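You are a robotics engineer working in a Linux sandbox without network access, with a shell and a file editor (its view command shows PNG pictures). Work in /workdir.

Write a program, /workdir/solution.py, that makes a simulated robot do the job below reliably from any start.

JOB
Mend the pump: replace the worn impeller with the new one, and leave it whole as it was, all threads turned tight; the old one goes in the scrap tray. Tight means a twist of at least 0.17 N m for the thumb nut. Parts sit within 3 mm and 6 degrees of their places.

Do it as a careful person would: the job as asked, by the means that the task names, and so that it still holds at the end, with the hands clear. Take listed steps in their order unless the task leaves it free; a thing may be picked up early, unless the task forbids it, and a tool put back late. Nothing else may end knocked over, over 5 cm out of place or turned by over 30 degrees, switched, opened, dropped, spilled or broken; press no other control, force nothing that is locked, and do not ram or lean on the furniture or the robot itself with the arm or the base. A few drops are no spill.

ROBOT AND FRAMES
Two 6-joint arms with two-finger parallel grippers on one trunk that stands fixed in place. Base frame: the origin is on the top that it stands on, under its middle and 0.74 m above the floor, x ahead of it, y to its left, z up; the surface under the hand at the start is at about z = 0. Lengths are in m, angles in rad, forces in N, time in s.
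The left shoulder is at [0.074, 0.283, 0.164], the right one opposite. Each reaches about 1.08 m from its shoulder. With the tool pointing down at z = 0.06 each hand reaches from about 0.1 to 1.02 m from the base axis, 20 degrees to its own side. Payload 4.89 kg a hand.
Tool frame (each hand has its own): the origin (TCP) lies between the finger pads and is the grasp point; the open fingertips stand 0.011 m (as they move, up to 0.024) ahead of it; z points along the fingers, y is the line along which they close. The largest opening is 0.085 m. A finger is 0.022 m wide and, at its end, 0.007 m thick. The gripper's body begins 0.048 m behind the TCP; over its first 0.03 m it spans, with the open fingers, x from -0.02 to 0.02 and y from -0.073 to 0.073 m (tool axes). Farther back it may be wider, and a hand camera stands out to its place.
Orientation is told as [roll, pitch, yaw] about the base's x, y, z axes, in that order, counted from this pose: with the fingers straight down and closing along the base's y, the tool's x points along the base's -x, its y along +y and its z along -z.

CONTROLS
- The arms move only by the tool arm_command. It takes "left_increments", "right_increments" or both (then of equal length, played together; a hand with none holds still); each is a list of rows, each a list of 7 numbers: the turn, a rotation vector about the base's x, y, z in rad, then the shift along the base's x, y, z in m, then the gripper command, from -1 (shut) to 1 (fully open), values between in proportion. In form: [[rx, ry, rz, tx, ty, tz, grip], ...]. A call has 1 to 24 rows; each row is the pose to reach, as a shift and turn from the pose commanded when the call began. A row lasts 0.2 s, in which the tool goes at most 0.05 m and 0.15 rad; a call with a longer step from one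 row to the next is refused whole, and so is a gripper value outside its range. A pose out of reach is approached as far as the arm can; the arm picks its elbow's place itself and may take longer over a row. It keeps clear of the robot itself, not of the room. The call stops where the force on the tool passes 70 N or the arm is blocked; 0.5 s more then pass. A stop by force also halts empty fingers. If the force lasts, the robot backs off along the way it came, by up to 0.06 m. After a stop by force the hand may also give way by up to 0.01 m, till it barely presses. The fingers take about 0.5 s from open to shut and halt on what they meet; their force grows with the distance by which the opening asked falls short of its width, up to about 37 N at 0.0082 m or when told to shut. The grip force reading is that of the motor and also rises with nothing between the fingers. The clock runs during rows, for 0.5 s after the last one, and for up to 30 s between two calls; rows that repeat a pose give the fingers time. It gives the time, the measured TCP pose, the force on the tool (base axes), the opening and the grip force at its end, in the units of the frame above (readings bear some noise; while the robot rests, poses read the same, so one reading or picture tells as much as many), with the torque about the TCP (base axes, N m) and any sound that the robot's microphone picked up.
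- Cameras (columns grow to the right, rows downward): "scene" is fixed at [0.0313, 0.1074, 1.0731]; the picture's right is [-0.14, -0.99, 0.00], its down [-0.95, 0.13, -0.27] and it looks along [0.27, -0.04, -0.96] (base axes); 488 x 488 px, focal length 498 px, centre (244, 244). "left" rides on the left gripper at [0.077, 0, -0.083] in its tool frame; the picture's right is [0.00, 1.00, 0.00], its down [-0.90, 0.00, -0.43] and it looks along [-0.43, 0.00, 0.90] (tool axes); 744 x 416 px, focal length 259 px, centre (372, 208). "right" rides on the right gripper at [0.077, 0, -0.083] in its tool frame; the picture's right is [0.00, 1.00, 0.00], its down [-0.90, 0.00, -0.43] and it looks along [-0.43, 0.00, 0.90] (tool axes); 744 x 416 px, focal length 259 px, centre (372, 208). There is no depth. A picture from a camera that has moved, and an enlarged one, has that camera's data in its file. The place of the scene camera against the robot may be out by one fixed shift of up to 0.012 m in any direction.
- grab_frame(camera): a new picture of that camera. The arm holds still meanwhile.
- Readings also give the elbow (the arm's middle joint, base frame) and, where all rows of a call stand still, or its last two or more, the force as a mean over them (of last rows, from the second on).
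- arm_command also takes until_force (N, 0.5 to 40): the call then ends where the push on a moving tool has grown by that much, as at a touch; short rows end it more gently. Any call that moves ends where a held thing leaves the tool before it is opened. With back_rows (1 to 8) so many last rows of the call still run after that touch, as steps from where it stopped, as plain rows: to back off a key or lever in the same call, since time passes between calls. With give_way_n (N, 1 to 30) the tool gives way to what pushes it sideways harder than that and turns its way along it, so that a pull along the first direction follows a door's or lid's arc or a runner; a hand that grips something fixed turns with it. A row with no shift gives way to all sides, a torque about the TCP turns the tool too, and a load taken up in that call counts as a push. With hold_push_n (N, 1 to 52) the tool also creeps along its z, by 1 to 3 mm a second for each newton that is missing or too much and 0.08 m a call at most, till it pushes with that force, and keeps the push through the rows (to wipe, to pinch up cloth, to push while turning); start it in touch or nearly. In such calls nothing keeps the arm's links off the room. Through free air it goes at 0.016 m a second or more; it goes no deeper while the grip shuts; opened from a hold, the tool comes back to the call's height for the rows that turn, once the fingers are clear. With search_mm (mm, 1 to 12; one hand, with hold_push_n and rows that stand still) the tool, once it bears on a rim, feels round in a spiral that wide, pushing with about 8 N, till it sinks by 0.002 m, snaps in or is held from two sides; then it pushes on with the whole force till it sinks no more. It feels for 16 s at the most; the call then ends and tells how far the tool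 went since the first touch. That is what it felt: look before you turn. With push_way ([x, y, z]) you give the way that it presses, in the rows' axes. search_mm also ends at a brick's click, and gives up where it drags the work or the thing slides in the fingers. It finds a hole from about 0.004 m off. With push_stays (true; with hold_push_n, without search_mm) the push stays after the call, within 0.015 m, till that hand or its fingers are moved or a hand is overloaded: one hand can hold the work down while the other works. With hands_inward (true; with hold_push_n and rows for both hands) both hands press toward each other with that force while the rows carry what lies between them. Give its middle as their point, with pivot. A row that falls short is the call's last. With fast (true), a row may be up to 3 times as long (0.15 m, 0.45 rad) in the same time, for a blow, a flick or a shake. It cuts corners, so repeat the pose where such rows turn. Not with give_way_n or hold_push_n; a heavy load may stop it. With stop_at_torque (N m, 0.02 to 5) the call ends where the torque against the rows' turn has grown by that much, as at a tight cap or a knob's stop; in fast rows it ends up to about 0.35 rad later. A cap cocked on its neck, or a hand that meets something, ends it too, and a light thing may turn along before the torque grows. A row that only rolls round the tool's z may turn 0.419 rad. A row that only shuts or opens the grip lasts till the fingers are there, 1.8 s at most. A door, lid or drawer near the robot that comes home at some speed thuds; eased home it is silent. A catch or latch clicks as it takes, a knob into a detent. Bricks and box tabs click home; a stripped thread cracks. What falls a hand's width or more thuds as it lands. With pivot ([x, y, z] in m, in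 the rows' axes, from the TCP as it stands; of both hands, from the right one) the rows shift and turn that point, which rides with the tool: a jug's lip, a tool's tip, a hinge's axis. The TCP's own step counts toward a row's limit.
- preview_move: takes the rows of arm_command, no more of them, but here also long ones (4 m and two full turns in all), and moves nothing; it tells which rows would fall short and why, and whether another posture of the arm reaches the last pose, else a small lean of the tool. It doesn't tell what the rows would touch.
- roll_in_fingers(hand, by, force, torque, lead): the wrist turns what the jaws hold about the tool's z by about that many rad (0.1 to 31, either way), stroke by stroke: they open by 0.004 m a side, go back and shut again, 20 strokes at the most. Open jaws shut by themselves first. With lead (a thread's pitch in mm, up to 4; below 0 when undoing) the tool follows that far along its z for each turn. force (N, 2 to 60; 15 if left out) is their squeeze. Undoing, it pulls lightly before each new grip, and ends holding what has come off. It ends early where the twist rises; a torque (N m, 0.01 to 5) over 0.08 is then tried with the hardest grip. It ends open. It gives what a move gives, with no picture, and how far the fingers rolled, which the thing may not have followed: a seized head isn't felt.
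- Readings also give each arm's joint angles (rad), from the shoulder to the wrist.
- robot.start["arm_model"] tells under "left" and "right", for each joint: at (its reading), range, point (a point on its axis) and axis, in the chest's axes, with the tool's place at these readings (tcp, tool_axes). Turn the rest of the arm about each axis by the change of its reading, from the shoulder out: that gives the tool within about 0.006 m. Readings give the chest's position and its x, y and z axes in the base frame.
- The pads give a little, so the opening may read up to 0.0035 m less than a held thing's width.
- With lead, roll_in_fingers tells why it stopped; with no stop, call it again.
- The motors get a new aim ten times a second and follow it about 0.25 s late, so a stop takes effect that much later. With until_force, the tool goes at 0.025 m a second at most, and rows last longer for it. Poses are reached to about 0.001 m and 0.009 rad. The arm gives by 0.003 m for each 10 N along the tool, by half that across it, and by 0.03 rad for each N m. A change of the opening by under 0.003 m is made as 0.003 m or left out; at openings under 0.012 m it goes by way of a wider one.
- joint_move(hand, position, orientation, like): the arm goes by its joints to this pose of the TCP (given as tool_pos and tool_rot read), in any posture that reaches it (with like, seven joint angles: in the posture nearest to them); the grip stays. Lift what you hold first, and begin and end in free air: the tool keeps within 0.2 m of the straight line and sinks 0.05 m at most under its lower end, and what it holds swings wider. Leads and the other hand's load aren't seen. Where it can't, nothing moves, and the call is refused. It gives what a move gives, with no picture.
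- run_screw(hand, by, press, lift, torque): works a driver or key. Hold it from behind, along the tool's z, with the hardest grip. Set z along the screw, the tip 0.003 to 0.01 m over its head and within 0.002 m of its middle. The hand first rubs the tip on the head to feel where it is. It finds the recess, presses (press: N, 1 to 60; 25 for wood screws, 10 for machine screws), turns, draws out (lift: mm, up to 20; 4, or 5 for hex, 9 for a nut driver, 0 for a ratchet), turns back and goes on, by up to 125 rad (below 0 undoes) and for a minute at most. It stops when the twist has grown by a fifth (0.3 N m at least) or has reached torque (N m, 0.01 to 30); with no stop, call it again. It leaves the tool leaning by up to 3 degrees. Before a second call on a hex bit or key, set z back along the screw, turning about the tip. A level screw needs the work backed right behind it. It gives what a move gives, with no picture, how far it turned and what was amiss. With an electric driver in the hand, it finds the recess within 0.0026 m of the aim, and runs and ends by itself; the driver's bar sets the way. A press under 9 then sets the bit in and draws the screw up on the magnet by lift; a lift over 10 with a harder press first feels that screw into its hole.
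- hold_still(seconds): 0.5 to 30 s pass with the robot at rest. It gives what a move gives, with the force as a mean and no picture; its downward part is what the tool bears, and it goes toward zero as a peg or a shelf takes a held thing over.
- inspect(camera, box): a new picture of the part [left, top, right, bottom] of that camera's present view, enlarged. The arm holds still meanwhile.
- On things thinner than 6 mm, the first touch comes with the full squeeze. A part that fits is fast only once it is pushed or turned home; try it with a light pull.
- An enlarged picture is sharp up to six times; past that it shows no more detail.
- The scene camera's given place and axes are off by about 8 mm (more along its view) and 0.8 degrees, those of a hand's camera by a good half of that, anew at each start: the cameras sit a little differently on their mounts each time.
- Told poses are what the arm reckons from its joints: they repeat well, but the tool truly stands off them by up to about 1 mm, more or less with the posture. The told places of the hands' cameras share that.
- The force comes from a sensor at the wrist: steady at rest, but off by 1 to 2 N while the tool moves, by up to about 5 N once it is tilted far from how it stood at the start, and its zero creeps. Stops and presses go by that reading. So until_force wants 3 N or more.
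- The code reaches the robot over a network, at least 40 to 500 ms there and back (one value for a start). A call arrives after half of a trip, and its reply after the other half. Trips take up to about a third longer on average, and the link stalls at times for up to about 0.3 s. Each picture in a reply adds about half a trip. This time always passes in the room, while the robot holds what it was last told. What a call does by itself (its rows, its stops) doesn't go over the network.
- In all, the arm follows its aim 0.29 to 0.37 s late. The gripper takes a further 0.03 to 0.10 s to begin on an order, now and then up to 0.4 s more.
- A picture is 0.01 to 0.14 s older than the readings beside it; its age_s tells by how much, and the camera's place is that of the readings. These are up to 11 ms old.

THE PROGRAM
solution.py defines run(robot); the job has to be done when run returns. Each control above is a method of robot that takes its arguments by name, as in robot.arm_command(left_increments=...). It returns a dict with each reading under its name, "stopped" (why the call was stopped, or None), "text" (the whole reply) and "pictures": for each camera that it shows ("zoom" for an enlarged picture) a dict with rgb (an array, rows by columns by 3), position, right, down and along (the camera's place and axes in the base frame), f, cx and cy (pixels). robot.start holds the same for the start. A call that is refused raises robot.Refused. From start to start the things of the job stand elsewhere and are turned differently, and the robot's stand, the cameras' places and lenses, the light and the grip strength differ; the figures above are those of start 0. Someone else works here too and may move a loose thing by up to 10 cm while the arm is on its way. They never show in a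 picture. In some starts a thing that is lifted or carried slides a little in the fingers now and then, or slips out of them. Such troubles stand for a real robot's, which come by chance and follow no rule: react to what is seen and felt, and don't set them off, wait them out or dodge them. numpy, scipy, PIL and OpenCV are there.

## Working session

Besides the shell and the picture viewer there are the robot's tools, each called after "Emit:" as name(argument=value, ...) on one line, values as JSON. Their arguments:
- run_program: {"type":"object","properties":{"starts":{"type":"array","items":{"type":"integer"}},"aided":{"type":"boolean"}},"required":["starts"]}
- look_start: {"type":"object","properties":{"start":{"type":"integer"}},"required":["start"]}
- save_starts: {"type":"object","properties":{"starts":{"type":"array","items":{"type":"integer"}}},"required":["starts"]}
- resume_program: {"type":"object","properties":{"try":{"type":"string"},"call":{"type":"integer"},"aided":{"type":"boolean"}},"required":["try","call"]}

Start 0 reads:
time_s: 0.0
left_tool_pos: [0.5626, 0.3376, 0.3449]
left_tool_rot: [0.0, 0.0, 0.0]
left_wrist_force: [0.1, 0.0, 0.1]
left_torque: [0.0, 0.01, 0.0]
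left_opening: 0.0851
left_grasp_force: 0.1
left_joint angles: [-0.105, -0.002, 0.0, 1.578, 1.576, 1.571, -0.103]
left_elbow: [0.0601, 0.413, 0.589]
right_tool_pos: [0.5449, -0.133, 0.3472]
right_tool_rot: [0.0, 0.002, 0.0]
right_wrist_force: [0.0, 0.1, 0.0]
right_torque: [-0.01, 0.0, 0.0]
right_opening: 0.0851
right_grasp_force: 0.1
right_joint angles: [0.295, 0.131, 0.0, 1.429, 1.56, 1.571, 0.295]
right_elbow: [0.111, -0.3971, 0.5849]
chest position: [-0.0001, 0.0001, 0.1639]
chest axes: [[1.0, 0.0, 0.0], [0.0, 1.0, 0.0], [0.0, 0.0, 1.0]]
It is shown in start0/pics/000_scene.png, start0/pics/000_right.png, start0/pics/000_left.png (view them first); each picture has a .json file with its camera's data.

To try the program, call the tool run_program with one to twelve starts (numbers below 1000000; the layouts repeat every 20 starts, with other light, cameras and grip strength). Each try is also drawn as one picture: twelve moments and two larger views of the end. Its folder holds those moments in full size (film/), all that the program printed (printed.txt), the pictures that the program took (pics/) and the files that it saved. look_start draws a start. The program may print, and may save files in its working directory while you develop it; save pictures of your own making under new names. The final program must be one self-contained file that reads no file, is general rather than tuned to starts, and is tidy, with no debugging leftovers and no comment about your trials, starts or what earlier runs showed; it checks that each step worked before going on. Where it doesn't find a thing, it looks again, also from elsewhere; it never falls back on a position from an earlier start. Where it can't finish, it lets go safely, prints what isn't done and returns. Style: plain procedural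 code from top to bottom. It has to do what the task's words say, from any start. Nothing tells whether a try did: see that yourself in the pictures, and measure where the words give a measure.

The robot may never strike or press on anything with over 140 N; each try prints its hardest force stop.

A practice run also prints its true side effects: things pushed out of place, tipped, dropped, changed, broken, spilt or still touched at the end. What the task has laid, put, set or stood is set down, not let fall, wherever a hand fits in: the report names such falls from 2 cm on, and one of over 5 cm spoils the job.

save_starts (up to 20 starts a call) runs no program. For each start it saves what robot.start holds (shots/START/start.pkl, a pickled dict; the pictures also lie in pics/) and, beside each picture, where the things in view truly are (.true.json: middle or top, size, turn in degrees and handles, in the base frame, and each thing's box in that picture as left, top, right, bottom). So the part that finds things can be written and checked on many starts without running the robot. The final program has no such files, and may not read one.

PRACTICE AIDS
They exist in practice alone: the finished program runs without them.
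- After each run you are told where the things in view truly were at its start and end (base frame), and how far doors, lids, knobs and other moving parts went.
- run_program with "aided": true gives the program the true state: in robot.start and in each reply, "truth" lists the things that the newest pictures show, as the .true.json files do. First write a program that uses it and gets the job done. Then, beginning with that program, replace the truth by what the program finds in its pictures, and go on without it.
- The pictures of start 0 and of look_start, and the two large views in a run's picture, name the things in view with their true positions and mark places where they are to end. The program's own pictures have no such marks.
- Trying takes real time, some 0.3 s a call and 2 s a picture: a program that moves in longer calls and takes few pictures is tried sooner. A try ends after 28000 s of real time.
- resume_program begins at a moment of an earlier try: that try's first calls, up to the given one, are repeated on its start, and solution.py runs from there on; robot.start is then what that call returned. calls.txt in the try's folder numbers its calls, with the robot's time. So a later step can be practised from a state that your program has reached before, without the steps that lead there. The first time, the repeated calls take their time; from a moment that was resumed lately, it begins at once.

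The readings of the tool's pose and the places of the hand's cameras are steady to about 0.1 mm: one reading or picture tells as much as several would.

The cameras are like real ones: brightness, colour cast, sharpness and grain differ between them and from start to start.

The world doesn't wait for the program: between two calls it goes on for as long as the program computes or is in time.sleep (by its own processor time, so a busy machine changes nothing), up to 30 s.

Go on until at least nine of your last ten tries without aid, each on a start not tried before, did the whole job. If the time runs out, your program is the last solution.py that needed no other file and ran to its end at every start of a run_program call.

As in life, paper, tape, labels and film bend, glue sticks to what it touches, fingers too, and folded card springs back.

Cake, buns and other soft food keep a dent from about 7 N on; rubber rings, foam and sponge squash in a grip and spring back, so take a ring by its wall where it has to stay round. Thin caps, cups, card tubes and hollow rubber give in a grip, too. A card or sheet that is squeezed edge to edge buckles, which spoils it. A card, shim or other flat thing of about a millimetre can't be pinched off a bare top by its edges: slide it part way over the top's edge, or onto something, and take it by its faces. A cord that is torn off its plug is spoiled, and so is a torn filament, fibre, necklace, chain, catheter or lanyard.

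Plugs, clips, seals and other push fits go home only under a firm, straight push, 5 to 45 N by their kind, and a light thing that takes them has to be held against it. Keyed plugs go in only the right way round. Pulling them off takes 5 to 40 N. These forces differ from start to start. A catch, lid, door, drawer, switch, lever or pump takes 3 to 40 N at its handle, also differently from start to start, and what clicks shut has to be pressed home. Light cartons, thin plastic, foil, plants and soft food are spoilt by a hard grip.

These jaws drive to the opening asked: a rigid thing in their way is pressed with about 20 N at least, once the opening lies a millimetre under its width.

```bash
cd /workdir; ls -laR . | head -50; cat start0/pics/*.json; nproc; python3 -c "import cv2, scipy, numpy; print(cv2.__version__, scipy.__version__, numpy.__version__)"
```

```text
.:
total 16
drwxr-xr-x  4 agent agent 4096 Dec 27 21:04 .
drwxr-xr-x 22 root  root  4096 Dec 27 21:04 ..
drwxr-xr-x  2 agent agent 4096 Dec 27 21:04 pics
drwxr-xr-x  3 agent agent 4096 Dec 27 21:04 start0

./pics:
total 8
drwxr-xr-x 2 agent agent 4096 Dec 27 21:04 .
drwxr-xr-x 4 agent agent 4096 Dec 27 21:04 ..

./start0:
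total 12
drwxr-xr-x 3 agent agent 4096 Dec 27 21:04 .
drwxr-xr-x 4 agent agent 4096 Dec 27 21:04 ..
drwxr-xr-x 2 agent agent 4096 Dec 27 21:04 pics

./start0/pics:
total 1180
drwxr-xr-x 2 agent agent   4096 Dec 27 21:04 .
drwxr-xr-x 3 agent agent   4096 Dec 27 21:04 ..
-rw-r--r-- 1 agent agent    197 Jan  1  1970 000_left.json
-rw-r--r-- 1 agent agent 388485 Jan  1  1970 000_left.png
-rw-r--r-- 1 agent agent    198 Jan  1  1970 000_right.json
-rw-r--r-- 1 agent agent 419465 Jan  1  1970 000_right.png
-rw-r--r-- 1 agent agent    198 Jan  1  1970 000_scene.json
-rw-r--r-- 1 agent agent 373524 Jan  1  1970 000_scene.png
{"position": [0.4853, 0.3387, 0.4287], "right": [-0.0002, 1.0, -0.0007], "down": [0.9032, 0.0006, 0.4292], "along": [0.4292, -0.0005, -0.9032], "f": 259.4, "cx": 372.0, "cy": 208.0, "age_s": 0.027}{"position": [0.4689, -0.1322, 0.4304], "right": [0.0003, 1.0, -0.0004], "down": [0.9037, -0.0001, 0.4282], "along": [0.4282, -0.0005, -0.9037], "f": 259.4, "cx": 372.0, "cy": 208.0, "age_s": 0.051}{"position": [0.0313, 0.1074, 1.0731], "right": [-0.1395, -0.9902, 0.0], "down": [-0.954, 0.1344, -0.2679], "along": [0.2653, -0.0374, -0.9634], "f": 498.4, "cx": 244.0, "cy": 244.0, "age_s": 0.033}2
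4.12.0 1.16.1 2.3.5
```

View /workdir/start0/pics/000_scene.png

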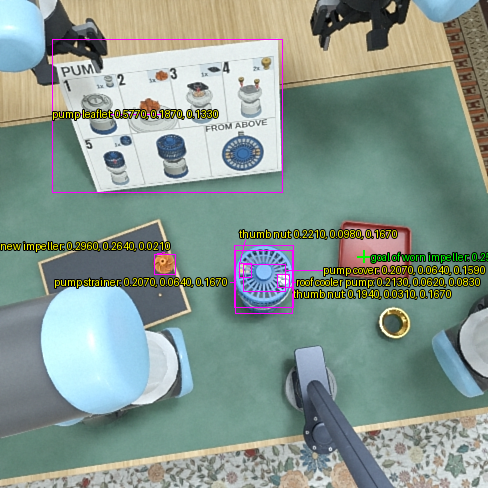

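View /workdir/start0/pics/000_right.png

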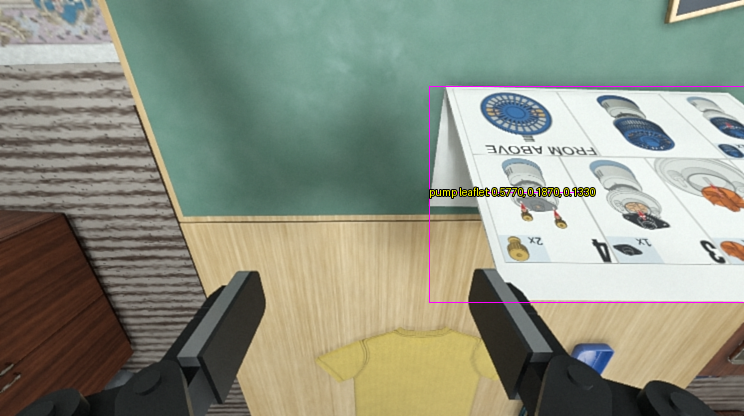

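View /workdir/start0/pics/000_left.png

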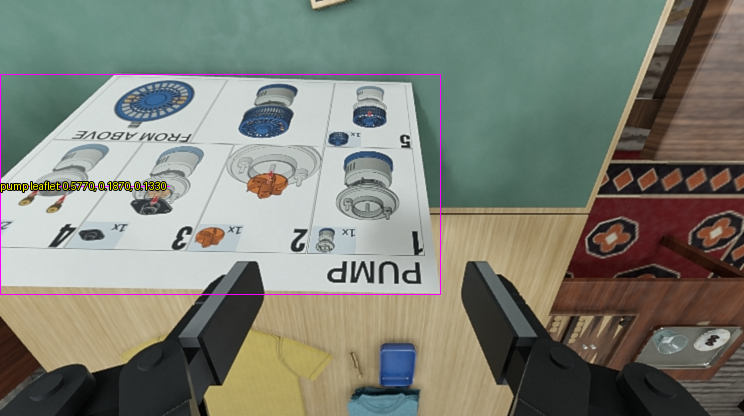

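Emit:
save_starts(starts=[0,1,2,3,4,5,6,7,8,9,10,11,12,13,14,15,16,17,18,19])

```text
shots/0: start.pkl, pics/000_scene.true.json, pics/000_right.true.json, pics/000_left.true.json
shots/1: start.pkl, pics/000_scene.true.json, pics/000_right.true.json, pics/000_left.true.json
shots/2: start.pkl, pics/000_scene.true.json, pics/000_right.true.json, pics/000_left.true.json
shots/3: start.pkl, pics/000_scene.true.json, pics/000_right.true.json, pics/000_left.true.json
shots/4: start.pkl, pics/000_scene.true.json, pics/000_right.true.json, pics/000_left.true.json
shots/5: start.pkl, pics/000_scene.true.json, pics/000_right.true.json, pics/000_left.true.json
shots/6: start.pkl, pics/000_scene.true.json, pics/000_right.true.json, pics/000_left.true.json
shots/7: start.pkl, pics/000_scene.true.json, pics/000_right.true.json, pics/000_left.true.json
shots/8: start.pkl, pics/000_scene.true.json, pics/000_right.true.json, pics/000_left.true.json
shots/9: start.pkl, pics/000_scene.true.json, pics/000_right.true.json, pics/000_left.true.json
shots/10: start.pkl, pics/000_scene.true.json, pics/000_right.true.json, pics/000_left.true.json
shots/11: start.pkl, pics/000_scene.true.json, pics/000_right.true.json, pics/000_left.true.json
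shots/12: start.pkl, pics/000_scene.true.json, pics/000_right.true.json, pics/000_left.true.json
shots/13: start.pkl, pics/000_scene.true.json, pics/000_right.true.json, pics/000_left.true.json
shots/14: start.pkl, pics/000_scene.true.json, pics/000_right.true.json, pics/000_left.true.json
shots/15: start.pkl, pics/000_scene.true.json, pics/000_right.true.json, pics/000_left.true.json
shots/16: start.pkl, pics/000_scene.true.json, pics/000_right.true.json, pics/000_left.true.json
shots/17: start.pkl, pics/000_scene.true.json, pics/000_right.true.json, pics/000_left.true.json
shots/18: start.pkl, pics/000_scene.true.json, pics/000_right.true.json, pics/000_left.true.json
shots/19: start.pkl, pics/000_scene.true.json, pics/000_right.true.json, pics/000_left.true.json
```

```bash
cd /workdir; ls -la shots/0 shots/0/pics; cat shots/0/pics/000_scene.true.json; python3 -c "
import pickle
s=pickle.load(open('shots/0/start.pkl','rb'))
for k,v in s.items():
    if k!='pictures': print(k,':',v)
print({k:(v if k!='rgb' else v.shape) for k,v in s['pictures']['scene'].items()})
"
python3 -c "
from PIL import Image
for b in range(5):
    im=Image.new('RGB',(488*2*2,488*2*2))
    for i in range(4):
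        a=Image.open(f'shots/{b*4+i}/pics/000_scene.png').resize((976,976),Image.LANCZOS)
        im.paste(a,((i%2)*976,(i//2)*976))
    im.save(f'pics/m{b}.png')
"
```

```text
shots/0:
total 2528
drwxr-xr-x  3 agent agent    4096 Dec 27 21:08 .
drwxr-xr-x 22 agent agent    4096 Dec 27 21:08 ..
drwxr-xr-x  2 agent agent    4096 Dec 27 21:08 pics
-rw-r--r--  1 agent agent 2576091 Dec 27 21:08 start.pkl

shots/0/pics:
total 1228
drwxr-xr-x 2 agent agent   4096 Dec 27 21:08 .
drwxr-xr-x 3 agent agent   4096 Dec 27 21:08 ..
-rw-r--r-- 1 agent agent    197 Jan  1  1970 000_left.json
-rw-r--r-- 1 agent agent 405540 Jan  1  1970 000_left.png
-rw-r--r-- 1 agent agent   1149 Jan  1  1970 000_left.true.json
-rw-r--r-- 1 agent agent    198 Jan  1  1970 000_right.json
-rw-r--r-- 1 agent agent 435785 Jan  1  1970 000_right.png
-rw-r--r-- 1 agent agent   1151 Jan  1  1970 000_right.true.json
-rw-r--r-- 1 agent agent    198 Jan  1  1970 000_scene.json
-rw-r--r-- 1 agent agent 374656 Jan  1  1970 000_scene.png
-rw-r--r-- 1 agent agent   1324 Jan  1  1970 000_scene.true.json
{"time_s": 0.0, "things": [{"name": "roof cooler pump", "centre": [0.213, 0.062, 0.083], "size": [0.108, 0.121, 0.166], "yaw": -113.0, "tilt": 0, "foot_top_z": [0.0, 0.166], "box": [235, 250, 292, 313]}, {"name": "new impeller", "centre": [0.296, 0.264, 0.021], "size": [0.044, 0.042, 0.024], "yaw": -8.0, "tilt": 0, "foot_top_z": [0.009, 0.033], "box": [154, 254, 175, 274]}, {"name": "pump cover", "centre": [0.207, 0.064, 0.159], "size": [0.09, 0.056, 0.018], "yaw": -113.0, "tilt": 0, "foot_top_z": [0.15, 0.168], "box": [243, 264, 285, 291]}, {"name": "thumb nut", "centre": [0.221, 0.098, 0.167], "size": [0.023, 0.023, 0.026], "yaw": -113.0, "tilt": 0, "foot_top_z": [0.154, 0.18], "box": [239, 263, 251, 277]}, {"name":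 "thumb nut", "centre": [0.194, 0.031, 0.167], "size": [0.023, 0.023, 0.026], "yaw": -113.0, "tilt": 0, "foot_top_z": [0.154, 0.18], "box": [277, 274, 289, 287]}, {"name": "pump strainer", "centre": [0.207, 0.064, 0.167], "size": [0.106, 0.106, 0.072], "yaw": -113.0, "tilt": 0, "foot_top_z": [0.131, 0.203], "box": [234, 245, 293, 307]}, {"name": "scrap", "top": [0.257, -0.187, 0.004], "size": [0.144, 0.114], "yaw": -104.0}, {"name": "pump leaflet", "centre": [0.577, 0.187, 0.133], "size": [0.42, 0.193, 0.265], "yaw": -91.0, "tilt": 0, "foot_top_z": [0.0, 0.265], "box": [52, 39, 282, 192]}]}stopped : None
text : time_s: 0.0
left_tool_pos: [0.5626, 0.3376, 0.3449]
left_tool_rot: [0.0, 0.0, 0.0]
left_wrist_force: [0.1, 0.0, 0.1]
left_torque: [0.0, 0.01, 0.0]
left_opening: 0.0851
left_grasp_force: 0.1
left_joint angles: [-0.105, -0.002, 0.0, 1.578, 1.576, 1.571, -0.103]
left_elbow: [0.0601, 0.413, 0.589]
right_tool_pos: [0.5449, -0.133, 0.3472]
right_tool_rot: [0.0, 0.002, 0.0]
right_wrist_force: [0.0, 0.1, 0.0]
right_torque: [-0.01, 0.0, 0.0]
right_opening: 0.0851
right_grasp_force: 0.1
right_joint angles: [0.295, 0.131, 0.0, 1.429, 1.56, 1.571, 0.295]
right_elbow: [0.111, -0.3971, 0.5849]
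chest position: [-0.0001, 0.0001, 0.1639]
chest axes: [[1.0, 0.0, 0.0], [0.0, 1.0, 0.0], [0.0, 0.0, 1.0]]
time_s : 0.0
left_tool_pos : [0.5626, 0.3376, 0.3449]
left_tool_rot : [0.0, 0.0, 0.0]
left_wrist_force : [0.1, 0.0, 0.1]
left_torque : [0.0, 0.01, 0.0]
left_opening : 0.0851
left_grasp_force : 0.1
left_joint angles : [-0.105, -0.002, 0.0, 1.578, 1.576, 1.571, -0.103]
left_elbow : [0.0601, 0.413, 0.589]
right_tool_pos : [0.5449, -0.133, 0.3472]
right_tool_rot : [0.0, 0.002, 0.0]
right_wrist_force : [0.0, 0.1, 0.0]
right_torque : [-0.01, 0.0, 0.0]
right_opening : 0.0851
right_grasp_force : 0.1
right_joint angles : [0.295, 0.131, 0.0, 1.429, 1.56, 1.571, 0.295]
right_elbow : [0.111, -0.3971, 0.5849]
chest position : [-0.0001, 0.0001, 0.1639]
chest axes : [[1.0, 0.0, 0.0], [0.0, 1.0, 0.0], [0.0, 0.0, 1.0]]
arm_model : {'left': {'at': [-0.1042, -0.0014, 0.00017, 1.57743, 1.57586, 1.57027, -0.10385], 'range': [[-2.96706, 2.96706], [-1.65806, 1.95477], [0.0, 0.0], [0.03491, 2.86234], [-1.15192, 4.76475], [-2.96706, 2.96706], [-3.05433, 3.05433]], 'point': [[0.06, 0.42, 0.0], [0.0744, 0.2827, 0.0], [0.0744, 0.2827, 0.0], [0.0601, 0.413, 0.425], [0.45, 0.4538, 0.423], [0.4632, 0.3274, 0.423], [0.5626, 0.3378, 0.323]], 'axis': [[0.0, 0.0, -1.0], [-0.104, 0.9946, 0.0], [0.0, 0.0, 0.0], [-0.104, 0.9946, 0.0], [0.104, -0.9946, 0.0], [0.9946, 0.104, 0.0], [0.0, 0.0004, 1.0]], 'slides': [False, False, False, False, False, False, False], 'tcp': [0.5627, 0.3377, 0.181], 'tool_axes': [[-1.0, -0.0004, 0.0], [-0.0004, 1.0, -0.0004], [0.0, -0.0004, -1.0]]}, 'right': {'at': [0.29444, 0.1309, 0.0, 1.43012, 1.55998, 1.57062, 0.29444], 'range': [[-2.96706, 2.96706], [-1.65806, 1.95477], [0.0, 0.0], [0.03491, 2.86234], [-1.15192, 4.76475], [-2.96706, 2.96706], [-3.05433, 3.05433]], 'point': [[0.06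, -0.42, 0.0], [0.02, -0.2879, 0.0], [0.02, -0.2879, 0.0], [0.1111, -0.3972, 0.4214], [0.4862, -0.2835, 0.4253], [0.4493, -0.1619, 0.4253], [0.5449, -0.1329, 0.3252]], 'axis': [[0.0, 0.0, 1.0], [-0.2902, 0.957, 0.0], [0.0, 0.0, 0.0], [-0.2902, 0.957, 0.0], [0.2902, -0.957, 0.0], [-0.957, -0.2902, 0.001], [-0.001, -0.0002, -1.0]], 'slides': [False, False, False, False, False, False, False], 'tcp': [0.5448, -0.133, 0.1831], 'tool_axes': [[-1.0, 0.0001, 0.001], [0.0001, 1.0, -0.0002], [-0.001, -0.0002, -1.0]]}}
{'position': array([0.0313, 0.1074, 1.0731]), 'right': array([-0.1395, -0.9902,  0.    ]), 'down': array([-0.954 ,  0.1344, -0.2679]), 'along': array([ 0.2653, -0.0374, -0.9634]), 'f': 498.4, 'cx': 244.0, 'cy': 244.0, 'age_s': 0.033, 'rgb': (488, 488, 3)}
```

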